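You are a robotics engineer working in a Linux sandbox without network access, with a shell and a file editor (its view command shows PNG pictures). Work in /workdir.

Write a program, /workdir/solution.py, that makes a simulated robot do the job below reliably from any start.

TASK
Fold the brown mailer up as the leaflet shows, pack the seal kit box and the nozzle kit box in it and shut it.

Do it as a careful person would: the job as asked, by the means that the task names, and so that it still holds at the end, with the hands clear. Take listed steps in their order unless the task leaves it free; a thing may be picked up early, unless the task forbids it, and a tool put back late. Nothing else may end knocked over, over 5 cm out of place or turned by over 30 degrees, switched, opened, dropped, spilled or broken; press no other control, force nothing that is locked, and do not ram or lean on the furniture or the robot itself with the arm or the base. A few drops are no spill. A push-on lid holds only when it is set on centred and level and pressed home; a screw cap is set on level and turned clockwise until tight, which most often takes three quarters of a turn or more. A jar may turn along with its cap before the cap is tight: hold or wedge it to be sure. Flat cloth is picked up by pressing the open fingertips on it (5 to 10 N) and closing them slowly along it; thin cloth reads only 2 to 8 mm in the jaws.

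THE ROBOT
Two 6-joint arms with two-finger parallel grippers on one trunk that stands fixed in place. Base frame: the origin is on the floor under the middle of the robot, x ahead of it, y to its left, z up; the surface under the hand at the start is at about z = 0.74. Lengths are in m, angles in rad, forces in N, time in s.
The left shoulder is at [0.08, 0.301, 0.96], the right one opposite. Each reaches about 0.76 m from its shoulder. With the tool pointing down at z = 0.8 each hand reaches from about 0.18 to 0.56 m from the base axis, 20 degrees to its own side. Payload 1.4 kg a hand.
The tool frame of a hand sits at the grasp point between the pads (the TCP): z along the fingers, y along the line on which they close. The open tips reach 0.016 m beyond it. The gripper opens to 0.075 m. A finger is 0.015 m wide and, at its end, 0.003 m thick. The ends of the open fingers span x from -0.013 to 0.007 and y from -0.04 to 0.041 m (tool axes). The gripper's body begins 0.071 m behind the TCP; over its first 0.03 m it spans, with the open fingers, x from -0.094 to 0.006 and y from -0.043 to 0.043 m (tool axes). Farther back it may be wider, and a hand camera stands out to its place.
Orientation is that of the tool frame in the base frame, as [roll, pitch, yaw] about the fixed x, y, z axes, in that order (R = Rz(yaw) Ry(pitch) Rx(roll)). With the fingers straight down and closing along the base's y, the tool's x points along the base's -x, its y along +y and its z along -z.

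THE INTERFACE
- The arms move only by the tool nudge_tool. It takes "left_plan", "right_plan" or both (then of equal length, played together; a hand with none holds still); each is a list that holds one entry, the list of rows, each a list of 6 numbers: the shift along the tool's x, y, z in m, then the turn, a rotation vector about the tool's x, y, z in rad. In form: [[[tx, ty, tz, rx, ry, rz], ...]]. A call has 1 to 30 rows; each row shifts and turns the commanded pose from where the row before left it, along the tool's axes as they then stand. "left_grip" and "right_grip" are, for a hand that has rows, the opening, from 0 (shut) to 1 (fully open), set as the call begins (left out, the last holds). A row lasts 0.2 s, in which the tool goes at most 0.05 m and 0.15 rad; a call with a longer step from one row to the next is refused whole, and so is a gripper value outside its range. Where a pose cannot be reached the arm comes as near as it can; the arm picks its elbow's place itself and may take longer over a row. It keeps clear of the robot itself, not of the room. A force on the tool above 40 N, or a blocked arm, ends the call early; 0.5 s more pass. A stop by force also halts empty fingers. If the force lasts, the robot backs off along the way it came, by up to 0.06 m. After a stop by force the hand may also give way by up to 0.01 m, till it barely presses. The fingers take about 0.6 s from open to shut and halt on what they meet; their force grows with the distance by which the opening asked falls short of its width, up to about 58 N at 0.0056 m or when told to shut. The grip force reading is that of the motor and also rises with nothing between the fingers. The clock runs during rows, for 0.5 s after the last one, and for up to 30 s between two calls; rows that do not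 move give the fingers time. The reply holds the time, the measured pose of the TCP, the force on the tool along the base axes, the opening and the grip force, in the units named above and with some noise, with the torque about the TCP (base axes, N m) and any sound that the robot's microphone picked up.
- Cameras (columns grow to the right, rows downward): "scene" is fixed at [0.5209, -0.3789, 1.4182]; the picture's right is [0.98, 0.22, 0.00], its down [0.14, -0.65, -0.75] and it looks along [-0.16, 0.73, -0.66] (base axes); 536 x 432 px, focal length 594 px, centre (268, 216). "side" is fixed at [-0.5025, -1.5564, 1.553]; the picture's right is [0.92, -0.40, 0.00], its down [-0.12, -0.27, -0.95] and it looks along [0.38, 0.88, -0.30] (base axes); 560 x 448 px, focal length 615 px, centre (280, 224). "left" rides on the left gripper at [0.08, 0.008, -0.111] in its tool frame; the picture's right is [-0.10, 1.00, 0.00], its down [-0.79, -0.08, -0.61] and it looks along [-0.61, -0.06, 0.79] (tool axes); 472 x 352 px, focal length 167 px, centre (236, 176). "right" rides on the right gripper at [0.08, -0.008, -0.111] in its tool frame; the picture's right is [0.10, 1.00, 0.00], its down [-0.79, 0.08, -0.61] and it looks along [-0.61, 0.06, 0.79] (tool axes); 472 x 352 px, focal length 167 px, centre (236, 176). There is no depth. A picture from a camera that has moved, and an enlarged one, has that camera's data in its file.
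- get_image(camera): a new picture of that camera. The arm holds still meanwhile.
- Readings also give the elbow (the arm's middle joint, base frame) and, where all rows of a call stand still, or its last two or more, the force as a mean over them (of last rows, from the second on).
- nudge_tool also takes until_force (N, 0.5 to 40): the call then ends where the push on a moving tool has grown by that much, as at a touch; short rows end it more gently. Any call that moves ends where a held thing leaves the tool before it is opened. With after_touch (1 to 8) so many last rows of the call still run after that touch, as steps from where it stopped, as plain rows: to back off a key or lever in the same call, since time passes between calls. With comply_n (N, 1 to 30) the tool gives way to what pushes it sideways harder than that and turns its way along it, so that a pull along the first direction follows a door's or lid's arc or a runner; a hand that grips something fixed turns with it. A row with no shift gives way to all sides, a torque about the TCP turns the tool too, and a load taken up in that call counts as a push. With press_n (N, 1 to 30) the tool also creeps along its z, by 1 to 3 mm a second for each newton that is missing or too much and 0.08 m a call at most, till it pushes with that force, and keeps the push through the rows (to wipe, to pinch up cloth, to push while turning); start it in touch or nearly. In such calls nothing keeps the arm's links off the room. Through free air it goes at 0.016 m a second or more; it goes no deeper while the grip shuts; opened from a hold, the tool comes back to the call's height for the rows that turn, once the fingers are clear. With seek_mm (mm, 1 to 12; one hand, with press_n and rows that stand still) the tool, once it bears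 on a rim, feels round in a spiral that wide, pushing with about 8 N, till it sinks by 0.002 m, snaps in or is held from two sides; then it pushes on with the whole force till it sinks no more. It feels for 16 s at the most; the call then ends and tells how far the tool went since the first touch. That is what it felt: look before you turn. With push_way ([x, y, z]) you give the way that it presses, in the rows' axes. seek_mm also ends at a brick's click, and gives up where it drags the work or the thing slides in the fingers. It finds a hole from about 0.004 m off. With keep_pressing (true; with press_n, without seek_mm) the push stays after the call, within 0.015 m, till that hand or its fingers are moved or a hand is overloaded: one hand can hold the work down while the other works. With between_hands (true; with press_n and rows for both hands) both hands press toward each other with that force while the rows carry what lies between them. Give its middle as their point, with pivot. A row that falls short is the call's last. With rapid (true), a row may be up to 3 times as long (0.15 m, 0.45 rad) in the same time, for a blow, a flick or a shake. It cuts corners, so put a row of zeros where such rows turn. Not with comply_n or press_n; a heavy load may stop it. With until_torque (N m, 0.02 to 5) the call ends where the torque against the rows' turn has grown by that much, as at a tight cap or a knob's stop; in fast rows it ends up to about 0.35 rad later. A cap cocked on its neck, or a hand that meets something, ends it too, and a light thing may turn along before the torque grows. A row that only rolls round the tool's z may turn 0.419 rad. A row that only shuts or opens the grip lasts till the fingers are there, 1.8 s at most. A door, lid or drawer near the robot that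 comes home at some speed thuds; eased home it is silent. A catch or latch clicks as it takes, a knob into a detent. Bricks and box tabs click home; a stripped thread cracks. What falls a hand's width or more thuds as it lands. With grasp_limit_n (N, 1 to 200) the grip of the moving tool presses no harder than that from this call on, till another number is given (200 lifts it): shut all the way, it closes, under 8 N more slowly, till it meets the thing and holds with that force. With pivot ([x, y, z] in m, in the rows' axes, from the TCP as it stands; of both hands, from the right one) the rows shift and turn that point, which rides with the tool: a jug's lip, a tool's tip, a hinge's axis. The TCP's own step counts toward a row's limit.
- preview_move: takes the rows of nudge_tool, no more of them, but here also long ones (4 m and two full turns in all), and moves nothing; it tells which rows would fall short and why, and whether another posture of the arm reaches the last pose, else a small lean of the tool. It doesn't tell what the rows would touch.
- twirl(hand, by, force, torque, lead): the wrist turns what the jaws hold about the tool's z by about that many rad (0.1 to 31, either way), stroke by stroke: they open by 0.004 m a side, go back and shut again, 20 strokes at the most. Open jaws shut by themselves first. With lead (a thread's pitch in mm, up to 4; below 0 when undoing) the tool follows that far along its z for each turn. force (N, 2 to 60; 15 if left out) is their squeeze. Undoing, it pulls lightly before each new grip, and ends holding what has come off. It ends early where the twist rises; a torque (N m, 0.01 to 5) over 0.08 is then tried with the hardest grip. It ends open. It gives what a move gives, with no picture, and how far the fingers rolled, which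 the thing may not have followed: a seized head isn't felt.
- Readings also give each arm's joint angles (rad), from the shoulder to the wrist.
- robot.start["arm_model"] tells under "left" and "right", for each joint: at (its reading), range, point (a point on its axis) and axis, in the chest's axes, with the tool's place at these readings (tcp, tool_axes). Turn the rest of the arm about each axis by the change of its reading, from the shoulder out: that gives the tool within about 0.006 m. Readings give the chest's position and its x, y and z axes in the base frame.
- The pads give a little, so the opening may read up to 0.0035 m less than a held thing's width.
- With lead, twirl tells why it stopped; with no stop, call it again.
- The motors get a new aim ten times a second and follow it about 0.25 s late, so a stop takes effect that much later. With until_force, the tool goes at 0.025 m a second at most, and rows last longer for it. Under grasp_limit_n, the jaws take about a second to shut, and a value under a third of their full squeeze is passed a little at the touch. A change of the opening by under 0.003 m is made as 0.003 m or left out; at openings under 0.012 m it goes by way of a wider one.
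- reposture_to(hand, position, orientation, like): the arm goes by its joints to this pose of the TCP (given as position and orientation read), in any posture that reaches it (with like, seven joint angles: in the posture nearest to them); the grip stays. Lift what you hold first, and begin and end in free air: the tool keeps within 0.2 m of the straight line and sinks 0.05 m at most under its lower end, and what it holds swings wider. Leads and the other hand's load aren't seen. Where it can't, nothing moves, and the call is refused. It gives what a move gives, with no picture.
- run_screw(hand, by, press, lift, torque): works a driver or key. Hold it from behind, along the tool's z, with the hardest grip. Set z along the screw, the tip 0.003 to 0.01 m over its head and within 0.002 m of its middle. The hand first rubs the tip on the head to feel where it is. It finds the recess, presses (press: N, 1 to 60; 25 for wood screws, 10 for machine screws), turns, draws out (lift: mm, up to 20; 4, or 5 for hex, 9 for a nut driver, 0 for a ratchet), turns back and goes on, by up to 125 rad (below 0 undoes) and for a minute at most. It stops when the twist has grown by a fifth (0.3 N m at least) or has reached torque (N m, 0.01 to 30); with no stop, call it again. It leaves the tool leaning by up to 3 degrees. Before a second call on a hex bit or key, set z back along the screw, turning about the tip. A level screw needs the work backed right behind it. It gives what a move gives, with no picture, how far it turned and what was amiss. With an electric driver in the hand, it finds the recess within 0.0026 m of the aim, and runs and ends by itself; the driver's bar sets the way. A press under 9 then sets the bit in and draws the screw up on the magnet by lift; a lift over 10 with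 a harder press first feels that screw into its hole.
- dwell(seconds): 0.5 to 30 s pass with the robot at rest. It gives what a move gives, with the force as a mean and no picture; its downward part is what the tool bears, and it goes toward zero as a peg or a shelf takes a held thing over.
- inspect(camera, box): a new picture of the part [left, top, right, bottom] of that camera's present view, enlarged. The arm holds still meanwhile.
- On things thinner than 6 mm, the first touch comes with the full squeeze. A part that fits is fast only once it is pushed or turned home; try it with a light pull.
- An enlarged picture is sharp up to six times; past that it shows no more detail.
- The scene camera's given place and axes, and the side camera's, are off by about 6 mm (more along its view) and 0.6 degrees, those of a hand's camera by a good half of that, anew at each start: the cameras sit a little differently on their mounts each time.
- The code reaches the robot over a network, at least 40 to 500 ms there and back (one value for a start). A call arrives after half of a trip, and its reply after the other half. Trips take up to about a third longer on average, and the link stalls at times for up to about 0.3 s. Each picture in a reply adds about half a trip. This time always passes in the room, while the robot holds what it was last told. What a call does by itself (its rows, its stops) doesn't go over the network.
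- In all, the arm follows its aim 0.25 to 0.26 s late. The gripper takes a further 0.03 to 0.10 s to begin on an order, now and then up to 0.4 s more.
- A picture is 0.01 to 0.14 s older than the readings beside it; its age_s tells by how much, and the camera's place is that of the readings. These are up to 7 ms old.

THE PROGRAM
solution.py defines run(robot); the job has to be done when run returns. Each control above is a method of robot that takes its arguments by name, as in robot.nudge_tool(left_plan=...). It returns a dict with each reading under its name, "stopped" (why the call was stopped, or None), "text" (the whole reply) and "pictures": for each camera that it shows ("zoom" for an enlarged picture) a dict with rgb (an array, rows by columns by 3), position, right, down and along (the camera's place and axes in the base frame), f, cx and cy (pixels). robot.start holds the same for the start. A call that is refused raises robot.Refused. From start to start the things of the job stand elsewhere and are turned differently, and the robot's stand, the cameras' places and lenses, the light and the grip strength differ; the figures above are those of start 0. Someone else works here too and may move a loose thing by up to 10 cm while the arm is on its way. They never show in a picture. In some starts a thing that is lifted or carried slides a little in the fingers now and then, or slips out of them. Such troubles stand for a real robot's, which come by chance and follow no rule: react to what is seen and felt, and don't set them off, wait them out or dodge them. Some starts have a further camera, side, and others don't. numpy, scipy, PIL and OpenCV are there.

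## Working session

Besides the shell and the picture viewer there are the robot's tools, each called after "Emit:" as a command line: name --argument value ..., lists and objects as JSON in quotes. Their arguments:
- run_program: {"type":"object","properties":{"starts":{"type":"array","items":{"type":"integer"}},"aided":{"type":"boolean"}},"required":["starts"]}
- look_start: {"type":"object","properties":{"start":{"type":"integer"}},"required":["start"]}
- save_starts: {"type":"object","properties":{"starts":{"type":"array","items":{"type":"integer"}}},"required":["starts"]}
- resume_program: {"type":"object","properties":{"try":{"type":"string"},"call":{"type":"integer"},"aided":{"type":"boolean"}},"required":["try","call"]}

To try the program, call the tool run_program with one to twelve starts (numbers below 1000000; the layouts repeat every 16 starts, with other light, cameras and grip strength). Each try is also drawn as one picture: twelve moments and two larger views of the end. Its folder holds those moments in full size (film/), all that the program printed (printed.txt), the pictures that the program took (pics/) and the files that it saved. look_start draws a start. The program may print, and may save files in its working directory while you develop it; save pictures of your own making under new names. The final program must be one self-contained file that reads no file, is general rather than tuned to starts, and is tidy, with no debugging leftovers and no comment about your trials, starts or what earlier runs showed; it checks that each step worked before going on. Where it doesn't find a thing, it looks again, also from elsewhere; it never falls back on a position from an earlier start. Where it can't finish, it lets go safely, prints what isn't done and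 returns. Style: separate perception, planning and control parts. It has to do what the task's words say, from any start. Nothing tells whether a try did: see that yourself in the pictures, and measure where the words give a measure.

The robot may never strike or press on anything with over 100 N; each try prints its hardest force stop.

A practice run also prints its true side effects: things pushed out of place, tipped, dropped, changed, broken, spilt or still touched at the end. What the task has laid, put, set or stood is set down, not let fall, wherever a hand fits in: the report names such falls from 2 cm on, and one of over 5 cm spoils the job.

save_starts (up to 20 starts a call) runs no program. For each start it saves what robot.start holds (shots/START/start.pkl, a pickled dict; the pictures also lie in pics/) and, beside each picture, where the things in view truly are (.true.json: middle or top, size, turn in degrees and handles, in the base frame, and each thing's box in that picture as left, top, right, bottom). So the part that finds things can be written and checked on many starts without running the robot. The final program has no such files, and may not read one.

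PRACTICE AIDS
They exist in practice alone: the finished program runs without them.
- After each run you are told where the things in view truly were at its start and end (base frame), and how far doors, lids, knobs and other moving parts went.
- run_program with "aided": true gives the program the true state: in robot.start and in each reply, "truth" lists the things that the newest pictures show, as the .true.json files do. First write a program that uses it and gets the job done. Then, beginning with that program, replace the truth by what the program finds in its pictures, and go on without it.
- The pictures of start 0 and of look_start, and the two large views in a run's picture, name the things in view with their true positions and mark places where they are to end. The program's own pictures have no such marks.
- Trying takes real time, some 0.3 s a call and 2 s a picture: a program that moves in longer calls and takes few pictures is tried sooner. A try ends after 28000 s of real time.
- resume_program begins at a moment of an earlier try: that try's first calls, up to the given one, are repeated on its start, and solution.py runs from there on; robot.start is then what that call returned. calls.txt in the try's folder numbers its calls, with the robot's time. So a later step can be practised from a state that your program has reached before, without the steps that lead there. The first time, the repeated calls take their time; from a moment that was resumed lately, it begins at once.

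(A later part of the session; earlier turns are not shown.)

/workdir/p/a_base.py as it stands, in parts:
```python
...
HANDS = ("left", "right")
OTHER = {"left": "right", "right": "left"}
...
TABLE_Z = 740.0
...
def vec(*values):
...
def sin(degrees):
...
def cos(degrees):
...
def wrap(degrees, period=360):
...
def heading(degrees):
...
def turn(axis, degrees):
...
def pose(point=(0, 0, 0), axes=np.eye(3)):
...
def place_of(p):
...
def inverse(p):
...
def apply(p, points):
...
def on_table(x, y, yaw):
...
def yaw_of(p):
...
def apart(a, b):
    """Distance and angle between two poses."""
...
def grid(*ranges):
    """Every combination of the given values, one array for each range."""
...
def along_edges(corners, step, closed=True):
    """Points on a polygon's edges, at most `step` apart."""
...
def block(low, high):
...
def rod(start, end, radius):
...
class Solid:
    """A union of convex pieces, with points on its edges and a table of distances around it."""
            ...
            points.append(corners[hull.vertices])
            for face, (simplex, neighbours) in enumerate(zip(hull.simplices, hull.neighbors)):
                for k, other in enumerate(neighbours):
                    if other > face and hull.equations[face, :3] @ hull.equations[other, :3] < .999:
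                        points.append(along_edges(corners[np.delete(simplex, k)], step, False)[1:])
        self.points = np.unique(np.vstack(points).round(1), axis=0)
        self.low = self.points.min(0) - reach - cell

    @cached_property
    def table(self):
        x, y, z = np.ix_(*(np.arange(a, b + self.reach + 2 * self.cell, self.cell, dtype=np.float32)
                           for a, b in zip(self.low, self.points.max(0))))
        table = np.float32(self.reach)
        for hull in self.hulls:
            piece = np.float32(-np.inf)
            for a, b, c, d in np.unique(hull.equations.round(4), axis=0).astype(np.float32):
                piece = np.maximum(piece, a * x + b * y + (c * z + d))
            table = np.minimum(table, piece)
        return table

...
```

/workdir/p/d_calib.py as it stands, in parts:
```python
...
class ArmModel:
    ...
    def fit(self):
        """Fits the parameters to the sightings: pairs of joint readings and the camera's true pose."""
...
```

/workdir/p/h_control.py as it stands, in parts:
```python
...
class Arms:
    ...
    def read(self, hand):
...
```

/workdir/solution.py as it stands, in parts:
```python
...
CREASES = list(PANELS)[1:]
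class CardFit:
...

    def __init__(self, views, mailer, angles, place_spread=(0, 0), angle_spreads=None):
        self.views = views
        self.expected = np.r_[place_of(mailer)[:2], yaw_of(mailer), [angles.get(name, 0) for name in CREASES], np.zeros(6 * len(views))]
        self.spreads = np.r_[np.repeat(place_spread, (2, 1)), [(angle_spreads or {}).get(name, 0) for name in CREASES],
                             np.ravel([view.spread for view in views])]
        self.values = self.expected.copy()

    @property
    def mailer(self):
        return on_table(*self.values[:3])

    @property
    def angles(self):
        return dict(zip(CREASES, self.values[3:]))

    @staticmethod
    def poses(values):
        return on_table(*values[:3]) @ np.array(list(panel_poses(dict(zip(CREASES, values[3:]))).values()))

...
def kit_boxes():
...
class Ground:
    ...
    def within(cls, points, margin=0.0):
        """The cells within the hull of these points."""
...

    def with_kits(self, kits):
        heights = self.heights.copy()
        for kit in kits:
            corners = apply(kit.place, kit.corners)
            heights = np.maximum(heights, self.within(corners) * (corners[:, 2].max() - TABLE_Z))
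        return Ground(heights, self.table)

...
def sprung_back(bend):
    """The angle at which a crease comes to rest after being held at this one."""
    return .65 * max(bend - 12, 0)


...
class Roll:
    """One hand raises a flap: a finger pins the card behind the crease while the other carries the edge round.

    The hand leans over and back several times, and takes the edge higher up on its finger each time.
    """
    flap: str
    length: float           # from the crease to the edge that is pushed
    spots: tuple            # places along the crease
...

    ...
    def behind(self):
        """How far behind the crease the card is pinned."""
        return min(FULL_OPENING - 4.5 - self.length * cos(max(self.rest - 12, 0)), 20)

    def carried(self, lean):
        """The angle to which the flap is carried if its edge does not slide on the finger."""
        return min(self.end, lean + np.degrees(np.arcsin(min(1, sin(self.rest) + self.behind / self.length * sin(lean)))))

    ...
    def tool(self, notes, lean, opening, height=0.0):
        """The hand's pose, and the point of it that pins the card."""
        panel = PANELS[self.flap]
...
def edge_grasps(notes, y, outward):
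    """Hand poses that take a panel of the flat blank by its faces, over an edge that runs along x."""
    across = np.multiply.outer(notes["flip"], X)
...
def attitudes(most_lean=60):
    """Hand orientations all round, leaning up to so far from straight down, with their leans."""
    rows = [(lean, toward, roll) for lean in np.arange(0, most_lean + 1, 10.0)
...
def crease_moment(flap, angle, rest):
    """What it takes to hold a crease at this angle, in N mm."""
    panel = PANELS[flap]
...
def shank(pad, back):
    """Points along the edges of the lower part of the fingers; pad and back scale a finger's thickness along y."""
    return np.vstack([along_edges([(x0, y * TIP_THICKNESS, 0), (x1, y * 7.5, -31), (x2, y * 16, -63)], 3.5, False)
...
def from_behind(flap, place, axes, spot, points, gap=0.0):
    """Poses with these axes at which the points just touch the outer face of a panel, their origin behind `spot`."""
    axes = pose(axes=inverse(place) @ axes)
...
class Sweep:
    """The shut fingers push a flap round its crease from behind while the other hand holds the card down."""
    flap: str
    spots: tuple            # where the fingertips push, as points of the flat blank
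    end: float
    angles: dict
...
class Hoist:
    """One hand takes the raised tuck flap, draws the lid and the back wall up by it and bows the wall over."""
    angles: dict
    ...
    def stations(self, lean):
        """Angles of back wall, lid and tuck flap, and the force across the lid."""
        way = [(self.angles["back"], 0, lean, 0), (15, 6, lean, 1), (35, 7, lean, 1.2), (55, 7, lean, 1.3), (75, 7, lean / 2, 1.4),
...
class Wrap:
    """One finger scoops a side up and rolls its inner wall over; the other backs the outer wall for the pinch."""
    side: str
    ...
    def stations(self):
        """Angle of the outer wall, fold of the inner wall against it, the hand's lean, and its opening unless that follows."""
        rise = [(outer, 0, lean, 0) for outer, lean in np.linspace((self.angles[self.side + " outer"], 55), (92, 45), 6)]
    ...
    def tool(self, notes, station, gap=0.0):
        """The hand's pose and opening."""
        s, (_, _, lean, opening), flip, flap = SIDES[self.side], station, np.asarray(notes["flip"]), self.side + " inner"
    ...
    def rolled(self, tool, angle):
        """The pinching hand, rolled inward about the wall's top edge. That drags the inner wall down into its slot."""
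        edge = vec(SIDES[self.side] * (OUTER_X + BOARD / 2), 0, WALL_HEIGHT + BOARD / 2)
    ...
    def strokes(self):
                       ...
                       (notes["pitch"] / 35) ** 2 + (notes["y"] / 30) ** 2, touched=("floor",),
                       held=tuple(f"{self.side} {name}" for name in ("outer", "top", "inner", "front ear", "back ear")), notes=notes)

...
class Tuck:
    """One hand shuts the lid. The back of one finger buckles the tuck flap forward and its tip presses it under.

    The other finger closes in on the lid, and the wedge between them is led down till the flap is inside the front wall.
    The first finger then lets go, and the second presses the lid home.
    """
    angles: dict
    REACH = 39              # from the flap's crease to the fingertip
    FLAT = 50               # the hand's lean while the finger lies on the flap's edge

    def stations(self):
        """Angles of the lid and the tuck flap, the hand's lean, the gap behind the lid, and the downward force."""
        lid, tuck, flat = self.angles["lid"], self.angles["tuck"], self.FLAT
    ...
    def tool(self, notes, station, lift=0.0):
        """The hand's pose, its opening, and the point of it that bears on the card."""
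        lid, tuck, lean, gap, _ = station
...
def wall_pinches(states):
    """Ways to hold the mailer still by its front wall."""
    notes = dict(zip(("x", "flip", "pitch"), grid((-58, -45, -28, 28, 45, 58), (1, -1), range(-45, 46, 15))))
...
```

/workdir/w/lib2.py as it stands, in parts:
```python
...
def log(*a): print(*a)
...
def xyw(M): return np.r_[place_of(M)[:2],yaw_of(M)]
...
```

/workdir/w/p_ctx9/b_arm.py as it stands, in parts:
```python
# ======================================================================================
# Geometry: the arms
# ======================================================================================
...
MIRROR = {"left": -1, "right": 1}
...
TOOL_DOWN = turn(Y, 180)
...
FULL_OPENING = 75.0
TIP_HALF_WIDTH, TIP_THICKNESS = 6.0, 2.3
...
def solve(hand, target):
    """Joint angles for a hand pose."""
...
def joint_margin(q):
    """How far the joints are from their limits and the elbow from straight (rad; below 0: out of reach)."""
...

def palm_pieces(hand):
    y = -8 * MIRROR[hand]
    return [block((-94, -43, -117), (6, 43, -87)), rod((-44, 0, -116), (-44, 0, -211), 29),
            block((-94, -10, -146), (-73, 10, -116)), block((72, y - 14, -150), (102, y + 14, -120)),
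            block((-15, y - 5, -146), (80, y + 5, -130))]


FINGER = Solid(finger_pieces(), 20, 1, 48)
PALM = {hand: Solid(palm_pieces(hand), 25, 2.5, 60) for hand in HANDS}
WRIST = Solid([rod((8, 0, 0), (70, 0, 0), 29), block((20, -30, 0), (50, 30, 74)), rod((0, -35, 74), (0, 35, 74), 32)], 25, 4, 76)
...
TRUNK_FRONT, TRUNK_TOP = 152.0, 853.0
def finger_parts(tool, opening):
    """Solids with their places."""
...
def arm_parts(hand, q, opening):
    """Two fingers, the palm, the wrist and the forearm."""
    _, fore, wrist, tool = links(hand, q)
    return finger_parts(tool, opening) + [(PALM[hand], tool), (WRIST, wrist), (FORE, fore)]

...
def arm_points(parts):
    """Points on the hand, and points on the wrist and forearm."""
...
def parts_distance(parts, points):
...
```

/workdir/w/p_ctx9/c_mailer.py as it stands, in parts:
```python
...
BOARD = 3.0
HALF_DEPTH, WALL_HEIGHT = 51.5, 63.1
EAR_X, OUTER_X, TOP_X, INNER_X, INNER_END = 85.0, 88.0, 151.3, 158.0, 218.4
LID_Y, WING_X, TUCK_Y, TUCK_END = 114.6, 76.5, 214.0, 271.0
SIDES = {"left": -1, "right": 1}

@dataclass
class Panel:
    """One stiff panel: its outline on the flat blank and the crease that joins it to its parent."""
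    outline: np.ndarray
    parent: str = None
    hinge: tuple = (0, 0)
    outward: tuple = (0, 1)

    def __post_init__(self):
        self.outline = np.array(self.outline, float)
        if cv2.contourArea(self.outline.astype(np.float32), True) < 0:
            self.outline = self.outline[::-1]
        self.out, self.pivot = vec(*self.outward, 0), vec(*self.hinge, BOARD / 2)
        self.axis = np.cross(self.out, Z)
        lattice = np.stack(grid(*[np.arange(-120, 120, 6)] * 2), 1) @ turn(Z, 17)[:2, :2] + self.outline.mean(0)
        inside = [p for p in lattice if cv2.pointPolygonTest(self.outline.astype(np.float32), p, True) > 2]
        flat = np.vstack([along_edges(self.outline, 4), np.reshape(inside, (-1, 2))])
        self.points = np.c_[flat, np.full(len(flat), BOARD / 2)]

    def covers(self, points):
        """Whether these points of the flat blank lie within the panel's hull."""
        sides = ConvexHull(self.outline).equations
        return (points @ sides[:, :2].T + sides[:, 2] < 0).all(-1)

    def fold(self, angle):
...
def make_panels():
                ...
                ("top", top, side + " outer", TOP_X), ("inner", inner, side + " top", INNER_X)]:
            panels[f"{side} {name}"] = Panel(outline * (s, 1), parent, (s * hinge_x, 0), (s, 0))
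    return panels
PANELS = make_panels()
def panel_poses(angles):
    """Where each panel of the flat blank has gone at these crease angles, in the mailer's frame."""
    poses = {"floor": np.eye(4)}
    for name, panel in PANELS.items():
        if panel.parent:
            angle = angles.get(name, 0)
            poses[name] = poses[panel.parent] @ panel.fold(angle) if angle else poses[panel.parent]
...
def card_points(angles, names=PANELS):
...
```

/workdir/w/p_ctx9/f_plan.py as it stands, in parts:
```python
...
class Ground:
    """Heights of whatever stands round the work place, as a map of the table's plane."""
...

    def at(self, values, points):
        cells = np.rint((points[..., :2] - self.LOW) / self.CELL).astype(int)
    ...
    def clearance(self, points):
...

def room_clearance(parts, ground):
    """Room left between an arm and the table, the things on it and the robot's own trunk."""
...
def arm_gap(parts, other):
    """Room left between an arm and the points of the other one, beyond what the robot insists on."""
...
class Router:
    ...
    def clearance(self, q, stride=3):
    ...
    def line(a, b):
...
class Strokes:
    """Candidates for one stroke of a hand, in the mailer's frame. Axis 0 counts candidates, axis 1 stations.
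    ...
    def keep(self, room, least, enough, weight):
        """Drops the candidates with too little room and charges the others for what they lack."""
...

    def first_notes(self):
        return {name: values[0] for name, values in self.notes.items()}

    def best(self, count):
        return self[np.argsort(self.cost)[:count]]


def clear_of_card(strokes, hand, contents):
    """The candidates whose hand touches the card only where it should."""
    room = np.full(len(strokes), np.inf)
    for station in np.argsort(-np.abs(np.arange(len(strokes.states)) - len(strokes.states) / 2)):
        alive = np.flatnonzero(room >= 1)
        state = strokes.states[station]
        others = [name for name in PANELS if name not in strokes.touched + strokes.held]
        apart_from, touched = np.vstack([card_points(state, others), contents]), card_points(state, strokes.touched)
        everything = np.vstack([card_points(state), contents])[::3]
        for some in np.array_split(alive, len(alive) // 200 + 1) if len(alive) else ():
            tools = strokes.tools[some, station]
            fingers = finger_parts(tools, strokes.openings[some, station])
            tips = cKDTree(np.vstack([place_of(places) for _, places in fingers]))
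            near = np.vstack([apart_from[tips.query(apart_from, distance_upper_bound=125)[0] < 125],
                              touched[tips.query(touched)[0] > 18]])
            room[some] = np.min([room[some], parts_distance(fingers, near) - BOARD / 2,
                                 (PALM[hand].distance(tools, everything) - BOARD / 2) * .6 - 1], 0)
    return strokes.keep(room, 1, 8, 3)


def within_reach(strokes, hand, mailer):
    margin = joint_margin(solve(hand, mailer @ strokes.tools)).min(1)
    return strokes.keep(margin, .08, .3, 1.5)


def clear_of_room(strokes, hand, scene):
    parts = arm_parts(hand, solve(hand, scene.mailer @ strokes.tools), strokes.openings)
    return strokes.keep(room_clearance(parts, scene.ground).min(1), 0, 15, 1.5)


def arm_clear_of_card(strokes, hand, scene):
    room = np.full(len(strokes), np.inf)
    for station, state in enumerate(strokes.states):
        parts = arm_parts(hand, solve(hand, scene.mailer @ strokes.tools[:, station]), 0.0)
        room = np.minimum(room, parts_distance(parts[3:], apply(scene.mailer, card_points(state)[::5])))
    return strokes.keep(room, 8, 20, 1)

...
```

```bash
cd /workdir && cat w/lib2.py sh.py lg.sh lg2.sh dry.py w/t12.py; ls runs | tail -8; ls runs/066_start9; cat runs/066_start9/log.txt
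```

```text
import glob,pickle,sys,json,time
exec(compile(''.join(open(f).read() for f in sorted(glob.glob('/workdir/p/[a-z]_*.py'))),'p_all','exec'))
sys.path.insert(0,'/workdir/w'); import truth
np.set_printoptions(precision=2,suppress=True,linewidth=200,legacy='1.25')
def log(*a): print(*a)
def start(k): return pickle.load(open(f'/workdir/shots/{k}/start.pkl','rb'))
def true_pose(k,n='brown mailer'):
    t=truth.things(k%16).get(n) or truth.things(k%16+16)[n]; return on_table(t['centre'][0]*1000,t['centre'][1]*1000,t['yaw'])
def xyw(M): return np.r_[place_of(M)[:2],yaw_of(M)]
def montage(ims,n,name='a',size=1600,bgr=False):
    ims=[np.ascontiguousarray(i if bgr else i[...,::-1]).astype('u1') for i in ims]; h,w=ims[0].shape[:2]; ims=[cv2.resize(i,(w,h)) for i in ims]; ims+=[ims[0]*0]*(-len(ims)%n)
    im=np.vstack([np.hstack(ims[i:i+n]) for i in range(0,len(ims),n)]); k=min(1,size/max(im.shape[:2]))
    cv2.imwrite(f'/workdir/w/{name}.png',cv2.resize(im,None,fx=k,fy=k,interpolation=cv2.INTER_AREA))
#!/usr/bin/env python3
import sys,glob,cv2,numpy as np
d=sorted(glob.glob('/workdir/runs/*'))[-1]; print(d)
try: print(open(d+'/log.txt').read()[-9000:])
except Exception as e: print(e)
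f=sorted(glob.glob(d+'/s[0-9]*.png')); n=int(sys.argv[1]) if len(sys.argv)>1 else 4
if len(sys.argv)>2: f=eval('f['+sys.argv[2]+']')
if f:
    ims=[cv2.imread(x) for x in f]; ims+=[ims[0]*0]*(-len(ims)%n)
    im=np.vstack([np.hstack(ims[i:i+n]) for i in range(0,len(ims),n)]); k=min(1,1500/max(im.shape[:2]))
    cv2.imwrite('/workdir/w/a.png',cv2.resize((255*(im/255.)**.8).astype('u1'),None,fx=k,fy=k,interpolation=cv2.INTER_AREA))
#!/bin/bash
d=$(ls -d /workdir/runs/* | tail -1); echo $d; grep -v "options" $d/log.txt | sed -E 's/ (L|R) \[[^]]*\] err\[[^]]*\] F\[[^]]*\] w[0-9.]*//g' | awk '/^\[/{printf "%s",$0; next}{print}' | sed -E 's/ +/ /g' | cut -c1-${1:-170}
#!/bin/bash
d=$(ls -d /workdir/runs/* | tail -1); echo $d; grep -v "options" $d/log.txt | awk '/^\[/{printf "%s",$0; next}{print}' | sed -E 's/ (front|back|lfe|lbe|rfe|rbe|lo|lt|li|ro|rt|ri)=[0-9]+//g; s/ +/ /g' | cut -c1-${1:-230}
#!/usr/bin/env python3
"""kinematic dry run of solution.py (card does not move unless EXPECT sets it)"""
import sys,pickle,os
os.chdir('/tmp'); exec(compile(open('/workdir/solution.py').read(),'/workdir/solution.py','exec'))
sys.path.insert(0,'/workdir/w'); import truth
class Fake:
    class Refused(Exception): pass
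    def __init__(s,st):
        s.start=pickle.load(open(f'/workdir/shots/{st}/start.pkl','rb')); s.start['truth']=list(truth.things(st).values()); s.w={h:.075 for h in HANDS}
        s.c={h:pose(np.array(s.start[h+'_position'])*1000,Rotation.from_euler('xyz',s.start[h+'_orientation']).as_matrix()) for h in HANDS}
        if STATE:
            d=pickle.loads(zlib.decompress(base64.b64decode(STATE))); s.c={h:d['aim'][h]@pose(-16*Z) for h in HANDS}; s.w={h:w/1000 for h,w in d['w'].items()}; s.start.update(s.rep())
    def rep(s):
        r={'truth':[],'stopped':None,'text':'time','pictures':{k:{'rgb':np.zeros((10,10,3),'u1')} for k in('zoom','left','right','scene','side')}}
        for h in HANDS: r.update({h+'_position':place_of(s.c[h])/1000,h+'_orientation':Rotation.from_matrix(s.c[h][:3,:3]).as_euler('xyz'),h+'_contact_force':[0,0,0],h+'_moment':[0,0,0],h+'_gripper_width':s.w[h],h+'_grasp_force':0})
        return r
    def nudge_tool(s,**k):
        for h in HANDS:
            if h+'_grip' in k: s.w[h]=k[h+'_grip']*.075
            for row in k.get(h+'_plan',[[]])[0]: s.c[h]=s.c[h]@pose(np.array(row[:3])*1000,from_rotvec(row[3:]))
        return s.rep()
    def __getattr__(s,n): return lambda **k: s.rep()
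DRY=True
run(Fake(int(os.environ.get('ST',9))))
print(''.join(l for l in open('/tmp/log.txt') if not l.startswith(('[','     '))))
exec(open('/workdir/w/lib2.py').read())
ims=[]
for k in range(16):
    s=start(k+16); t=time.time()
    class R: start=s
    a=Arms(R); e=Eyes(a)
    V={c:View(s['pictures'][c],e.camera(c),(10,1.5) if c=='scene' else (15,4)) for c in('scene','left','right')}
    B,sc=find_blank([V['scene']]); ok=[locate_camera(v,B) for v in V.values()]
    rough=Ground.around(bare_table(V.values(),B,10))
    under=np.any([Ground.within(np.vstack(a.points(h)),40) for h in HANDS],0)
    G=Ground(np.clip(rough.heights,35,np.where(under,110,300)),rough.table); S=Scene(B,{},G)
    im=np.stack([G.heights*.8,G.table*100,G.heights*0],-1)[::-1,::-1]; im=cv2.resize(im,None,fx=3,fy=3,interpolation=cv2.INTER_NEAREST).astype('u1')
    px=lambda p:(int((900-p[1])*.3),int((1100-p[0])*.3)); out=''
    for h in HANDS:
        r=Router(h,75.,S,a.points(OTHER[h])); L=lookout(h,a.models[h].mount,r,S.points(),place_of(e.scene_camera)); cv2.circle(im,px(place_of(L)),5,(255,255,255),-1)
        far=arm_points(arm_parts(OTHER[h],solve(OTHER[h],pose((200,MIRROR[h]*560,950),TOOL_DOWN)),75.))
        P=survey_poses(h,a.models[h].mount,Router(h,75.,S,far),B,7)
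        for p in P: cv2.circle(im,px(place_of(p)),3,(0,255,255) if h=='left' else (255,255,0),-1)
        out+=f' {h[0]} look {place_of(L).round()} {in_sight(L@a.models[h].mount,S.points()):.2f} seen {in_sight(P@a.models[h].mount,S.points()).round(1)}'
    for kit in kit_boxes():
        p,sc=find_kit(kit,V.values()); out+=f' {sc:.2f} {np.linalg.norm(place_of(p-B@inverse(true_pose(k))@true_pose(k,kit.name))):.0f}'
    print(k,out,f'{time.time()-t:.1f}'); ims.append(im)
montage(ims,4)
061_start9
062_start9
063_start9
064_start9
066_start16
066_start21
066_start29
066_start9
calls.txt
film
film.png
log.txt
pics
printed.txt
solution.py
survey.st
views.pkl
  sight left True 217 0.99 [21.6  1.8]
  sight left True 173 0.98 [5.1 0.5]
  sight left True 297 0.98 [0.7 0.2]
  sight left True 296 0.98 [1.  0.3]
  sight left True 283 0.97 [4.4 0.3]
  sight left True 211 1.0 [1.7 0.3]
  sight left True 217 0.97 [2.9 0.2]
  sight left True 302 1.0 [2.9 0.3]
residuals [1.3 0.9 1.5 1.3 1.2 1.1 0.8 0.7 1.3]
  sight right True 175 0.98 [17.5  1.7]
  sight right True 284 1.0 [4.2 0.5]
  sight right True 272 0.98 [7.  0.5]
  sight right True 298 1.0 [8.1 0.3]
  sight right True 303 0.99 [7.6 0.3]
  sight right True 262 1.0 [4.7 0.6]
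  sight right True 262 0.99 [9.7 0.2]
  sight right True 305 1.0 [7.5 0.3]
residuals [1.  1.3 1.1 1.2 1.1 0.9 2.  1.1 1.2]
scene True 303 [7.  0.4]
seal kit box 0.58 0.94 [573.8 163.8  10. ] [575.6 165.7   6.5]
nozzle kit box 0.77 0.98 [ 266.2 -311.2  130. ] [ 266.7 -313.4  128.5]
survey took 54.74 sim 75.9
frame [7.9 3.3 0.7]
seal kit box error [1.5 0.5] -0.17
nozzle kit box error [0.  1.4] -0.17
SAVED survey call 41 mailer [397.  -84.8 -98.1]
{'left': array([-0.1, -0.8, -0.2,  3. , -5.6]), 'right': array([ -0.1,   0.9,  -2.7,   1.1, -18.5])}
took 54.75
```

View /workdir/start0/pics/000_scene.png

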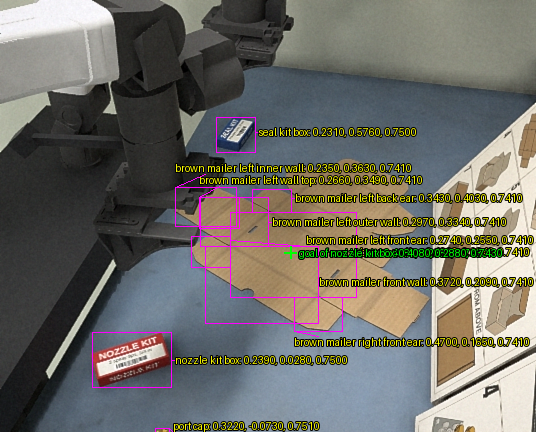

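```bash
cd /workdir && cat > w/t14.py <<'E'
exec(open('/workdir/w/lib2.py').read())
R=pickle.load(open('w/R.pkl','rb'))
xs,ys,ws=np.arange(260,521,20),np.arange(-260,361,20),np.arange(-180,180,15)
x,y,w=grid(xs,ys,ws); P=on_table(x,y,w)
def rate(tools,cost,n=60):
    if len(tools)>n:
        o=np.argsort(cost); o=o[np.unique((np.linspace(0,1,n)**1.5*(len(o)-1)).astype(int))]; tools,cost=tools[o],cost[o]
    st=np.unique(np.linspace(0,tools.shape[1]-1,4).round().astype(int)); tools=tools[:,st]
    out={}
    for h in HANDS:
        res=[]
        for p in np.array_split(P,len(P)//300):
            T=p[:,None,None]@tools
            m=joint_margin(solve(h,T)).min(-1)
            res.append(np.where(m>.08,cost+1.5*(1-np.minimum(m/.3,1))**2,np.inf).min(1))
        out[h]=np.concatenate(res).reshape(len(xs),len(ys),len(ws))
    return out
M={}
for k,(tools,cost) in R.items():
    t=time.time(); M[k]=rate(tools,cost); print(k,time.time()-t,flush=True)
pickle.dump(M,open('w/M.pkl','wb'))
E
python3 w/t14.py
```

```text
front 2.5776078701019287
tuck 2.5316004753112793
hoist 2.833181381225586
press front 2.9302194118499756
press back 2.5620157718658447
left back ear 2.327085256576538
right back ear 2.488144874572754
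right front ear 2.7615253925323486
left front ear 2.857940673828125
stand 0.24041748046875
wrap left 1.0438930988311768
wrap right 0.8724269866943359
carry 1.2967174053192139
left wing 3.0382237434387207
right wing 2.8202672004699707
lid 1.6747052669525146
```

```bash
cd /workdir && cat > w/t15.py <<'E'
exec(open('/workdir/w/lib2.py').read())
M=pickle.load(open('w/M.pkl','rb'))
xs,ys,ws=np.arange(260,521,20),np.arange(-260,361,20),np.arange(-180,180,15)
B={k:np.minimum(v['left'],v['right']) for k,v in M.items()}
def rel(k): return B[k]-B[k].min()
rows={'front':['front'],'tuck':['tuck'],'hoist':['hoist'],'pf':['press front'],'pb':['press back'],'ears':[k for k in B if 'ear' in k],'stand':['stand'],'wrapL':['wrap left'],'wrapR':['wrap right'],'carry':['carry'],'wings':['left wing','right wing'],'lid':['lid']}
ims=[]
sel=[i for i,w in enumerate(ws) if w<=0]
for n,ks in rows.items():
    c=np.max([rel(k) for k in ks],0); r=[]
    for i in sel:
        g=c[::-1,::-1,i]; im=np.where(np.isfinite(g),255-np.minimum(g,2.5)*70,0).astype('u1'); im=cv2.resize(im,None,fx=4,fy=4,interpolation=cv2.INTER_NEAREST); im=cv2.cvtColor(im,cv2.COLOR_GRAY2BGR)
        cv2.line(im,(74,0),(74,60),(0,0,255),1); cv2.line(im,(0,26),(128,26),(0,0,255),1)
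        im=cv2.copyMakeBorder(im,14,2,2,2,0,value=(80,40,0)); cv2.putText(im,f'{n} {ws[i]}',(2,11),0,.4,(0,255,255),1); r.append(im)
    ims.append(np.hstack(r))
cv2.imwrite('w/a.png',np.vstack(ims))
E
python3 w/t15.py
```

```text
(no output)
```

View /workdir/w/a.png

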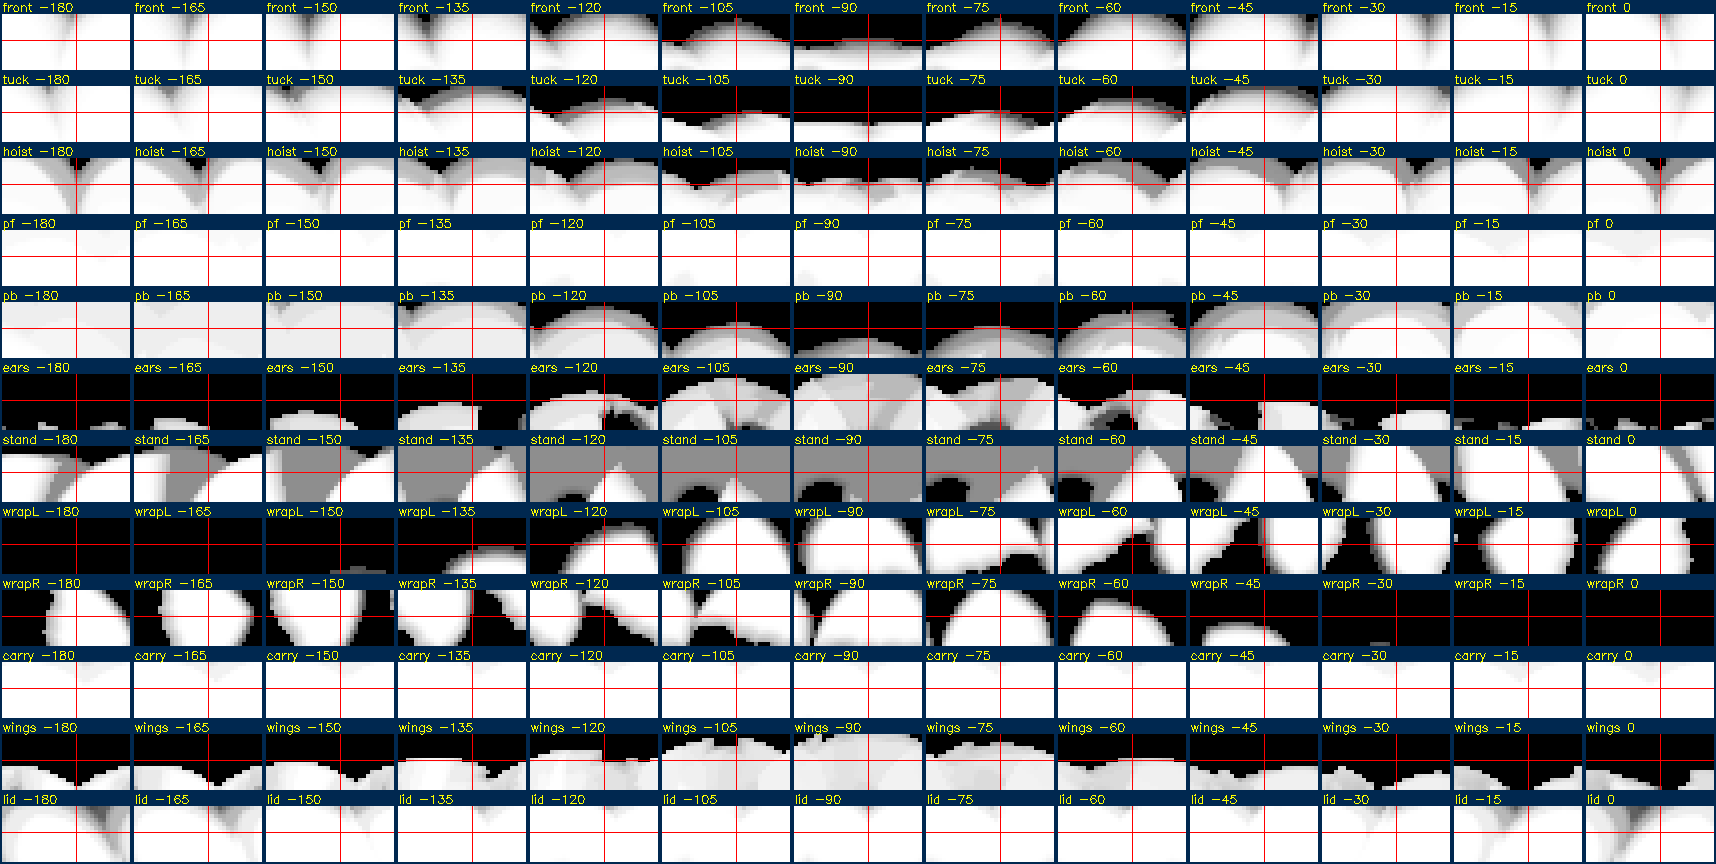

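```bash
cd /workdir && cp -r p w/p_ctx10 && python3 - <<'E'
import re
def sub(f,a,b,n=1):
    s=open(f).read(); assert a in s,(f,a); open(f,'w').write(s.replace(a,b) if n==0 else s.replace(a,b,n))
f='p/b_arm.py'
sub(f,'''def palm_pieces(hand):
    y = -8 * MIRROR[hand]
    return [block((-94, -43, -117), (6, 43, -87)), rod((-44, 0, -116), (-44, 0, -211), 29),
            block((-94, -10, -146), (-73, 10, -116)), block((72, y - 14, -150), (102, y + 14, -120)),
            block((-15, y - 5, -146), (80, y + 5, -130))]


''','')
sub(f,'PALM = {hand: Solid(palm_pieces(hand), 25, 2.5, 60) for hand in HANDS}','''PALM = Solid([block((-94, -43, -117), (6, 43, -87)), rod((-44, 0, -116), (-44, 0, -211), 29), block((-94, -10, -146), (-73, 10, -116)),
              block((72, -21, -150), (102, 21, -120)), block((-15, -12, -146), (80, 12, -130))], 25, 2.5, 60)''')
sub(f,'(PALM[hand], tool)','(PALM, tool)')
f='p/c_mailer.py'
sub(f,'''    """Where each panel of the flat blank has gone at these crease angles, in the mailer's frame."""
    poses = {"floor": np.eye(4)}''','''    """Where each panel of the flat blank has gone at these crease angles, in the mailer's frame.

    An entry "place" among the angles moves the whole mailer.
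    """
    poses = {"floor": angles.get("place", np.eye(4))}''')
f='p/f_plan.py'
s=open(f).read()
a=s.index('@dataclass\nclass Scene'); b=s.index('def room_clearance')
s=s[:a]+'''@dataclass
class Scene:
    """The mailer's pose and crease angles, the kit boxes that are not yet in it, and the bare surroundings."""
    mailer: np.ndarray
    angles: dict
    bare: Ground
    kits: list = field(default_factory=list)

    @property
    def ground(self):
        return self.bare.with_blocks(tuple(tuple(map(tuple, kit.outline.round())) for kit in self.kits))

    def points(self):
        return apply(self.mailer, card_points(self.angles))

    def without(self, kit):
        return replace(self, kits=[other for other in self.kits if other is not kit])


def above_trunk(points):
    return np.maximum(points[..., 0] - TRUNK_FRONT, points[..., 2] - TRUNK_TOP).min(-1) - 20


'''+s[b:]
s=s.replace('''np.min([np.maximum(every[..., 0] - TRUNK_FRONT, every[..., 2] - TRUNK_TOP).min(-1) - 20,''','''np.min([above_trunk(every),''')
a=s.index('    def with_kits'); b=s.index('    def at(self')
s=s[:a]+'''    @lru_cache(8)
    def with_blocks(self, blocks):
        """The map with these things on it, each given by its corners."""
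        heights = self.heights
        for corners in map(np.array, blocks):
            heights = np.maximum(heights, self.within(corners) * (corners[:, 2].max() - TABLE_Z))
        return Ground(heights, self.table)

    @cached_property
    def room(self):
        """How far each cell is from the nearest thing."""
        return (ndimage.distance_transform_edt(self.heights == 0) - ndimage.distance_transform_edt(self.heights > 0) - .5) * self.CELL

    @cached_property
    def support(self):
        """How far each cell is within the table's edge."""
        return (ndimage.distance_transform_edt(self.table) - ndimage.distance_transform_edt(~self.table)) * self.CELL

'''+s[b:]
a=s.index('    def best(self, count)'); b=s.index('# ======================================================================================\n# Planning: where to look from')
s=s[:a]+'''    def best(self, count):
        return self[np.argsort(self.cost)[:count]]

    def thinned(self, count):
        """So many of the candidates: most of the cheap ones and fewer of the dear."""
        if len(self) <= count:
            return self
        shuffled = np.random.default_rng(0).permutation(len(self))
        share = np.linspace(0, 1, count) ** 2
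        return self[shuffled[np.argsort(self.cost[shuffled], kind="stable")][np.arange(count) + (share * (len(self) - count)).astype(int)]]


def clear_of_card(strokes):
    """The candidates whose hand touches the card only where it should."""
    room = np.full(len(strokes), np.inf)
    for station in np.argsort(-np.abs(np.arange(len(strokes.states)) - len(strokes.states) / 2)):
        alive = np.flatnonzero(room >= 1)
        state = strokes.states[station]
        others = [name for name in PANELS if name not in strokes.touched + strokes.held]
        apart_from, touched, everything = card_points(state, others), card_points(state, strokes.touched), card_points(state)[::3]
        for some in np.array_split(alive, len(alive) // 200 + 1) if len(alive) else ():
            tools = strokes.tools[some, station]
            fingers = finger_parts(tools, strokes.openings[some, station])
            tips = cKDTree(np.vstack([place_of(places) for _, places in fingers]))
            near = np.vstack([apart_from[tips.query(apart_from, distance_upper_bound=125)[0] < 125],
                              touched[tips.query(touched)[0] > 18]])
            room[some] = np.min([room[some], parts_distance(fingers, near) - BOARD / 2,
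                                 (PALM.distance(tools, everything) - BOARD / 2) * .6 - 1], 0)
    return strokes.keep(room, 1, 8, 3)


def within_reach(strokes, hand, mailer):
    margin = joint_margin(solve(hand, mailer @ strokes.tools)).min(1)
    return strokes.keep(margin, .08, .3, 1.5)


def clear_of_room(strokes, hand, scene):
    parts = arm_parts(hand, solve(hand, scene.mailer @ strokes.tools), strokes.openings)
    return strokes.keep(room_clearance(parts, scene.ground).min(1), 0, 15, 1.5)


def arm_clear_of_card(strokes, hand, scene):
    room = np.full(len(strokes), np.inf)
    for station, state in enumerate(strokes.states):
        parts = arm_parts(hand, solve(hand, scene.mailer @ strokes.tools[:, station]), 0.0)
        room = np.minimum(room, parts_distance(parts[3:], apply(scene.mailer, card_points(state)[::7])))
    return strokes.keep(room, 8, 20, 1)


def feasible(strokes, hand, scene):
    """The candidates that this arm can make, cheapest first."""
    strokes = clear_of_room(within_reach(strokes, hand, scene.mailer).thinned(300), hand, scene)
    return arm_clear_of_card(strokes, hand, scene).best(300)


def rough_cost(strokes, hand, places, ground):
    """A quick guess at what the cheapest candidate costs with the mailer at each of these places."""
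    strokes, costs = strokes.thinned(70), []
    stations = np.unique(np.linspace(0, len(strokes.states) - 1, 5).round().astype(int))
    marks = vec((-94, -43, -87), (-94, 43, -87), (102, 0, -120), (-44, 0, -211), (-75, 0, -260))
    for some in np.array_split(places, len(places) // 200 + 1):
        tools = some[:, None, None] @ strokes.tools[:, stations]
        margin, points = joint_margin(solve(hand, tools)).min(-1), apply(tools, marks)
        room = np.minimum(ground.clearance(points), above_trunk(points)).min(-1)
        cost = strokes.cost + 1.5 * (1 - np.minimum(margin / .3, 1)) ** 2
        costs.append(np.where((margin > .1) & (room > 5), cost, np.inf).min(1, initial=np.inf))
    return np.concatenate(costs)


def swept_points(strokes, hand, mailer, until=None):
    """Points on the arm through the stations of the first candidate."""
    parts = arm_parts(hand, solve(hand, mailer @ strokes.tools[0, :until]), strokes.openings[0, :until])
    return arm_points(parts)


def clear_of_arm(strokes, hand, mailer, other_arm):
    parts = arm_parts(hand, solve(hand, mailer @ strokes.tools[:, 0]), strokes.openings[:, 0])
    return strokes.keep(arm_gap(parts, other_arm), 0, 20, 1.5)


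@dataclass
class Choice:
    """The hand and the candidate for a step, and the candidate with which the other hand holds the card."""
    hand: str
    stroke: Strokes
    hold: Strokes = None

    @property
    def cost(self):
        return self.stroke.cost[0] + (self.hold.cost[0] if self.hold else 0)

    @property
    def notes(self):
        return {name: values[0] for name, values in self.stroke.notes.items()}


@dataclass
class Step:
    """One step of the job, planned for the shape that the mailer has at `angles`.

    Each kind of step gives its candidates (`strokes`), the angles that it should leave (`outcome`),
    and whether the angles show that it is `done`.
    """
    angles: dict = field(default=None, kw_only=True)
    HELD_UNTIL = None       # the station from which on the other hand need not hold the card
    SHOWS = True            # whether pictures can tell that the step is still to be made

    def holds(self, states):
        """Candidates for the other hand, if it has to hold the card meanwhile."""
        return None

    @cached_property
    def options(self):
        strokes = self.strokes()
        holds = self.holds(strokes.states)
        return clear_of_card(strokes.thinned(6000)), holds and clear_of_card(holds)

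    def rate(self, places, scene):
        return np.min([rough_cost(self.options[0], hand, places, scene.ground) for hand in HANDS], 0)

    def choose(self, scene):
        """The cheapest way to make the step, if there is one."""
        (strokes, holds), choices = self.options, []
        for hand in HANDS:
            options = feasible(strokes, hand, scene)
            if holds is None or not options:
                choices += [Choice(hand, options[:1])] if options else []
                continue
            holders = feasible(holds, OTHER[hand], scene).thinned(120)
            for number in np.unique(np.geomspace(1, len(options), 12).astype(int) - 1) if holders else ():
                option = options[number:number + 1]
                if all(option.cost[0] + holders.cost[0] < choice.cost for choice in choices):
                    swept = swept_points(option, hand, scene.mailer, self.HELD_UNTIL)
                    hold = clear_of_arm(holders, OTHER[hand], scene.mailer, swept).best(1)
                    choices += [Choice(hand, option, hold)] if hold else []
        return min(choices, key=lambda choice: choice.cost, default=None)


'''+s[b:]
a=s.index('    def first_notes'); b=s.index('    def best(self, count)')
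s=s[:a]+s[b:]
open(f,'w').write(s)
f='p/e_see.py'
sub(f,'@dataclass\nclass Kit:','@dataclass(eq=False)\nclass Kit:')
sub(f,'''    @cached_property
    def solid(self):
        return Solid([self.corners], 8, 2, 30)
''','''    @property
    def outline(self):
        return apply(self.place, self.corners)
''')
E
cat > p/g_strokes.py <<'E'
# ======================================================================================
# Planning: holding and moving the mailer
# ======================================================================================

UPRIGHT = 95        # a wall is stood up a little past the vertical


@lru_cache
def attitudes(most_lean=60):
    """Hand orientations all round, leaning up to so far from straight down, with their leans."""
    rows = [(lean, toward, roll) for lean in np.arange(0, most_lean + 1, 10.0)
            for toward in np.linspace(0, 360, max(1, round(28 * sin(lean))), endpoint=False) for roll in range(0, 360, 15)]
    lean, toward, roll = np.array(rows).T
    return turn(heading(toward + 90), lean) @ turn(Z, roll) @ TOOL_DOWN, lean


def pins(spots, states, most_lean=40):
    """Ways to press on something with the shut fingertips. Each spot is a point, with a cost for pressing there."""
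    axes, lean = (values[::2] for values in attitudes(most_lean))
    spot, which = (values.astype(int) for values in grid(range(len(spots)), range(len(axes))))
    spots, axes = vec(*spots)[spot], axes[which]
    corner = -np.clip(axes[:, 2, :3] * 8, -1, 1) * (TIP_HALF_WIDTH, TIP_THICKNESS, 0)
    tools = pose(spots[:, :3], axes) @ pose(-corner)
    return Strokes(np.repeat(tools[:, None], len(states), 1), 0, states, spots[:, 3] + (lean[which] / 45) ** 2,
                   touched=("floor",) + tuple(f"{side} {name}" for side in SIDES for name in ("outer", "top", "inner")), notes={"at": corner})


def edge_grasps(notes, y, outward):
    """Hand poses that take a panel of the flat blank by its faces, over an edge that runs along x."""
    across = np.multiply.outer(notes["flip"], X)
    inward = np.broadcast_to(-outward * Y, across.shape)
    axes = np.stack([across, np.cross(inward, across), inward], -1)
    return pose(np.multiply.outer(notes["x"], X) + (0, y, BOARD / 2), axes) @ turn(Y, notes["pitch"])


def wall_pinches(states):
    """Ways to hold the mailer still by its front wall."""
    notes = dict(zip(("x", "flip", "pitch"), grid((-58, -45, -28, 28, 45, 58), (1, -1), range(-45, 46, 15))))
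    tools = panel_poses({"front": 90})["front"] @ edge_grasps(notes, 24 - LID_Y, -1)
    return Strokes(np.repeat(tools[:, None], len(states), 1), 22, states, (notes["pitch"] / 45) ** 2, held=("front",))


@dataclass
class Lead(Step):
    """One hand takes the mailer by its raised front wall and leads it through places, given in its present frame."""
    places: np.ndarray
    name = "moving the mailer"

    def states(self):
        return [{**self.angles, "place": place} for place in self.places]

    def strokes(self):
        notes = dict(zip(("x", "flip", "pitch"), grid((-50, -28, 28, 50), (1, -1), (-30, -15, 0, 15, 30))))
        states = [{**state, "front": np.clip(state["front"], 80, 90)} for state in self.states()]
        states = states[:1] + states + [{**states[-1], "front": UPRIGHT}] * 2
        tools = np.stack([panel_poses(state)["front"] @ edge_grasps(notes, 24 - LID_Y, -1) for state in states], 1)
        tools[:, [0, -1]] = tools[:, [0, -1]] @ pose(-40 * Z)
        return Strokes(tools, 26, states, (notes["pitch"] / 35) ** 2 + (notes["x"] / 100) ** 2, held=("front",), notes=notes)

    def outcome(self):
        return {"front": 87}


@dataclass
class Rock(Lead):
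    """The mailer is tipped onto one side, which bends that side's crease against the table, so a finger fits under it."""
    side: str
    places: np.ndarray = field(init=False)
    TILTS = np.array([0, 1, 2, 3, 4, 3, 2, 1, 0]) * 13.5

    def __post_init__(self):
        edge = vec(SIDES[self.side] * OUTER_X, 0, 0)
        self.name = f"raising the {self.side} side wall"
        self.places = pose(edge + np.outer(np.minimum(self.TILTS / 5, 3), Z)) @ turn(Y, SIDES[self.side] * self.TILTS) @ pose(-edge)

    def states(self):
        return [{**state, self.side + " outer": max(tilt, state[self.side + " outer"])} for state, tilt in zip(super().states(), self.TILTS)]

    def outcome(self):
        return {"front": 87, self.side + " outer": 15}

    def done(self):
        return self.angles[self.side + " outer"] > 8


# ======================================================================================
# Planning: the strokes that fold the card
# ======================================================================================

def sprung_back(bend):
    """The angle at which a crease comes to rest after being held at this one."""
    return .65 * max(bend - 12, 0)


@dataclass
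class Roll(Step):
    """One hand raises a flap: a finger pins the card behind the crease while the other carries the edge round.

    The hand leans over and back several times, and takes the edge higher up on its finger each time.
    """
    flap: str
    length: float           # from the crease to the edge that is pushed
    spots: tuple            # places along the crease
    lean: float
    END = 140

    @property
    def name(self):
        return f"raising the {self.flap} flap"

    @property
    def rest(self):
        return max(self.angles[self.flap], 0)

    def raised(self, angle):
        return replace(self, angles={**self.angles, self.flap: angle})

    @property
    def behind(self):
        """How far behind the crease the card is pinned."""
        return min(FULL_OPENING - 4.5 - self.length * cos(max(self.rest - 12, 0)), 20)

    def carried(self, lean):
        """The angle to which the flap is carried if its edge does not slide on the finger."""
        return min(self.END, lean + np.degrees(np.arcsin(min(1, sin(self.rest) + self.behind / self.length * sin(lean)))))

    def opening(self, lean, angle):
        return max(self.behind * cos(lean) + self.length * cos(angle - lean), BOARD)

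    def tool(self, notes, lean, opening, height=0.0):
        """The hand's pose, and the point of it that pins the card."""
        panel = PANELS[self.flap]
        spot, flip, pitch = (np.asarray(notes[name]) for name in ("spot", "flip", "pitch"))
        across = np.multiply.outer(flip, panel.axis)
        upright = pose(axes=np.stack([across, np.cross(-Z, across), np.broadcast_to(-Z, across.shape)], -1))
        pin = np.stack([TIP_HALF_WIDTH * np.sign(pitch), -np.sign(upright[..., :3, 1] @ panel.out) * opening / 2, 0 * flip], -1)
        on_card = panel.pivot - self.behind * panel.out + np.multiply.outer(spot, np.abs(panel.axis)) + (BOARD / 2 + height) * Z
        return pose(on_card) @ turn(panel.axis, lean) @ upright @ turn(Y, -pitch) @ pose(-pin), pin

    def strokes(self):
        notes = dict(zip(("spot", "flip", "pitch"), grid(self.spots, (1, -1), np.arange(-40, 46, 5))))
        lean, rest = self.lean, sprung_back(self.END)
        last = self.raised(rest / 2)
        stations = [(self, 0, FULL_OPENING, 30, self.rest), (self, -3, FULL_OPENING, 0, self.rest),
                    (self, lean, self.opening(lean, lean), 0, lean), (last, 0, FULL_OPENING, 0, last.rest),
                    (last, lean, last.opening(lean, self.END), 0, self.END), (last, lean / 2, FULL_OPENING, 5, rest)]
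        return Strokes(np.stack([station[0].tool(notes, *station[1:4])[0] for station in stations], 1),
                       [station[2] for station in stations], [self.raised(station[4]).angles for station in stations],
                       (notes["pitch"] / 35) ** 2, held=(PANELS[self.flap].parent, self.flap), notes=notes)

    def outcome(self):
        return {self.flap: sprung_back(self.END)}

    def done(self):
        return max(self.angles[self.flap], self.angles["back"] if self.flap == "tuck" else 0) > 58


@dataclass
class Hoist(Step):
    """One hand takes the raised tuck flap, draws the lid and the back wall up by it and bows the wall over."""
    name = "raising the back wall"
    DEPTH = 30
    FARTHEST = 8            # the station at which the crease is left to set

    def stations(self, lean):
        """Angles of back wall, lid and tuck flap, and the force across the lid."""
        way = [(self.angles["back"], 0, lean, 0), (15, 6, lean, 1), (35, 7, lean, 1.2), (55, 7, lean, 1.3), (75, 7, lean / 2, 1.4),
               (95, 6, 0, 1.6), (114, 5, 5, 1.8), (130, 5, 15, 1.9), (146, 5, 28, 2), (115, 2, 12, .8), (88, 0, 0, 0)]
        return [(back, lid, 90 + lean - back - lid, force) for back, lid, lean, force in way]

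    def state(self, station):
        return {**self.angles, **dict(zip(("back", "lid", "tuck"), station))}

    def tool(self, notes, station):
        return panel_poses(self.state(station))["tuck"] @ edge_grasps(notes, TUCK_END - self.DEPTH, 1)

    @staticmethod
    def force(station):
        return apply(turn(X, station[0] + station[1]), (0, .5, station[3]))

    def leaning(self, lean):
        notes = dict(zip(("x", "flip", "pitch"), grid((-30, 0, 30), (1, -1), (-30, -15, 0, 15, 30))))
        notes["lean"] = np.full(len(notes["x"]), float(lean))
        stations = self.stations(lean)
        stations = stations[:1] + stations + stations[-1:]
        tools = np.stack([self.tool(notes, station) for station in stations], 1)
        tools[:, [0, -1]] = tools[:, [0, -1]] @ pose(-(self.DEPTH + 10) * Z)
        return Strokes(tools, [56, 56] + [BOARD] * (len(stations) - 3) + [30], [self.state(station) for station in stations],
                       (notes["pitch"] / 30) ** 2 + (notes["x"] / 40) ** 2 + (lean / 30) ** 2, held=("tuck",), notes=notes)

    def strokes(self):
        return self.leaning(0) + self.leaning(12) + self.leaning(-10)

    def holds(self, states):
        return pins([(s * x, y, BOARD, (x - 130) / 20 - y / 100) for s in (1, -1) for x in (130, 138) for y in (-32, -18)], states[6:10])

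    def outcome(self):
        return {"back": 82, "lid": 0, "tuck": 0}

    def done(self):
        return self.angles["back"] > 58


def crease_moment(flap, angle, rest):
    """What it takes to hold a crease at this angle, in N mm."""
    panel = PANELS[flap]
    length = np.ptp(panel.outline[np.abs((panel.outline - panel.hinge) @ panel.outward) < 2] @ panel.axis[:2])
    return .022 * length * max(0, angle - max(rest, sprung_back(angle)))


def shank(pad, back):
    """Points along the edges of the lower part of the fingers; pad and back scale a finger's thickness along y."""
    return np.vstack([along_edges([(x0, y * TIP_THICKNESS, 0), (x1, y * 7.5, -31), (x2, y * 16, -63)], 3.5, False)
                      for x0, x1, x2 in ((6.3, 6.3, 6.3), (-6, -31, -63)) for y in (pad, back)])


def from_behind(flap, place, axes, spot, points, gap=0.0):
    """Poses with these axes at which the points just touch the outer face of a panel, their origin behind `spot`."""
    axes = pose(axes=inverse(place) @ axes)
    points = points @ axes[..., :3, :3].swapaxes(-1, -2)
    depth = np.where(PANELS[flap].covers(points[..., :2] + spot[..., None, :]), points[..., 2], 0).max(-1)
    return place @ pose(np.concatenate([spot, -(depth + gap)[..., None]], -1), axes)


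@dataclass
class Sweep(Step):
    """The shut fingers push a flap round its crease from behind while the other hand holds the card down.

    Each kind of flap has its `spots`, the points of the flat blank at which the fingertips may push.
    """
    flap: str
    END, BEYOND, PRESS = 140, 10, 0         # the bend that is planned for, how far past it the hand aims, the last push

    @property
    def name(self):
        return f"folding the {self.flap}"

    @property
    def side(self):
        return SIDES[self.flap.split()[0]]

    def state(self, angle):
        return {**self.angles, self.flap: angle}

    def axes(self, notes, angle):
        crease = panel_poses(self.angles)[self.flap][:3, :3] @ PANELS[self.flap].axis
        return turn(crease, notes["follow"] * (angle - self.angles[self.flap])) @ notes["axes"]

    def tool(self, notes, angle, gap=0.0):
        return from_behind(self.flap, panel_poses(self.state(angle))[self.flap], self.axes(notes, angle), notes["spot"], shank(1, -1), gap)

    def normal(self, angle):
        return panel_poses(self.state(angle))[self.flap][:3, 2]

    def force(self, notes, angle):
        panel = PANELS[self.flap]
        lever = (notes["spot"] - panel.hinge) @ panel.outward
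        return crease_moment(self.flap, angle, self.angles[self.flap]) / lever * self.normal(angle)

    def strokes(self):
        (axes, _), spots = attitudes(), vec(*self.spots())
        which, spot, follow = grid(range(len(axes)), range(len(spots)), (0, .2, .4, .6))
        notes = {"axes": axes[which.astype(int)], "spot": spots[spot.astype(int)], "follow": follow}
        stations = [(self.angles[self.flap], 8)] + [(angle, 0) for angle in np.linspace(self.angles[self.flap], self.END, 5)]
        tips_lead = np.all([self.axes(notes, angle)[:, :3, 2] @ self.normal(angle) > sin(np.interp(angle, (0, 110), (-25, 12)))
                            for angle, _ in stations], 0)
        notes = {name: values[tips_lead] for name, values in notes.items()}
        tools = np.stack([self.tool(notes, *station) for station in stations], 1)
        return Strokes(tools, 0, [self.state(angle) for angle, _ in stations],
                       (1 + tools[:, :, 2, 2]).mean(1) + .2 * spot[tips_lead] + .5 * notes["follow"], held=(self.flap,), notes=notes)

    def outcome(self):
        return {self.flap: 88}

    def done(self):
        return self.angles[self.flap] > 76


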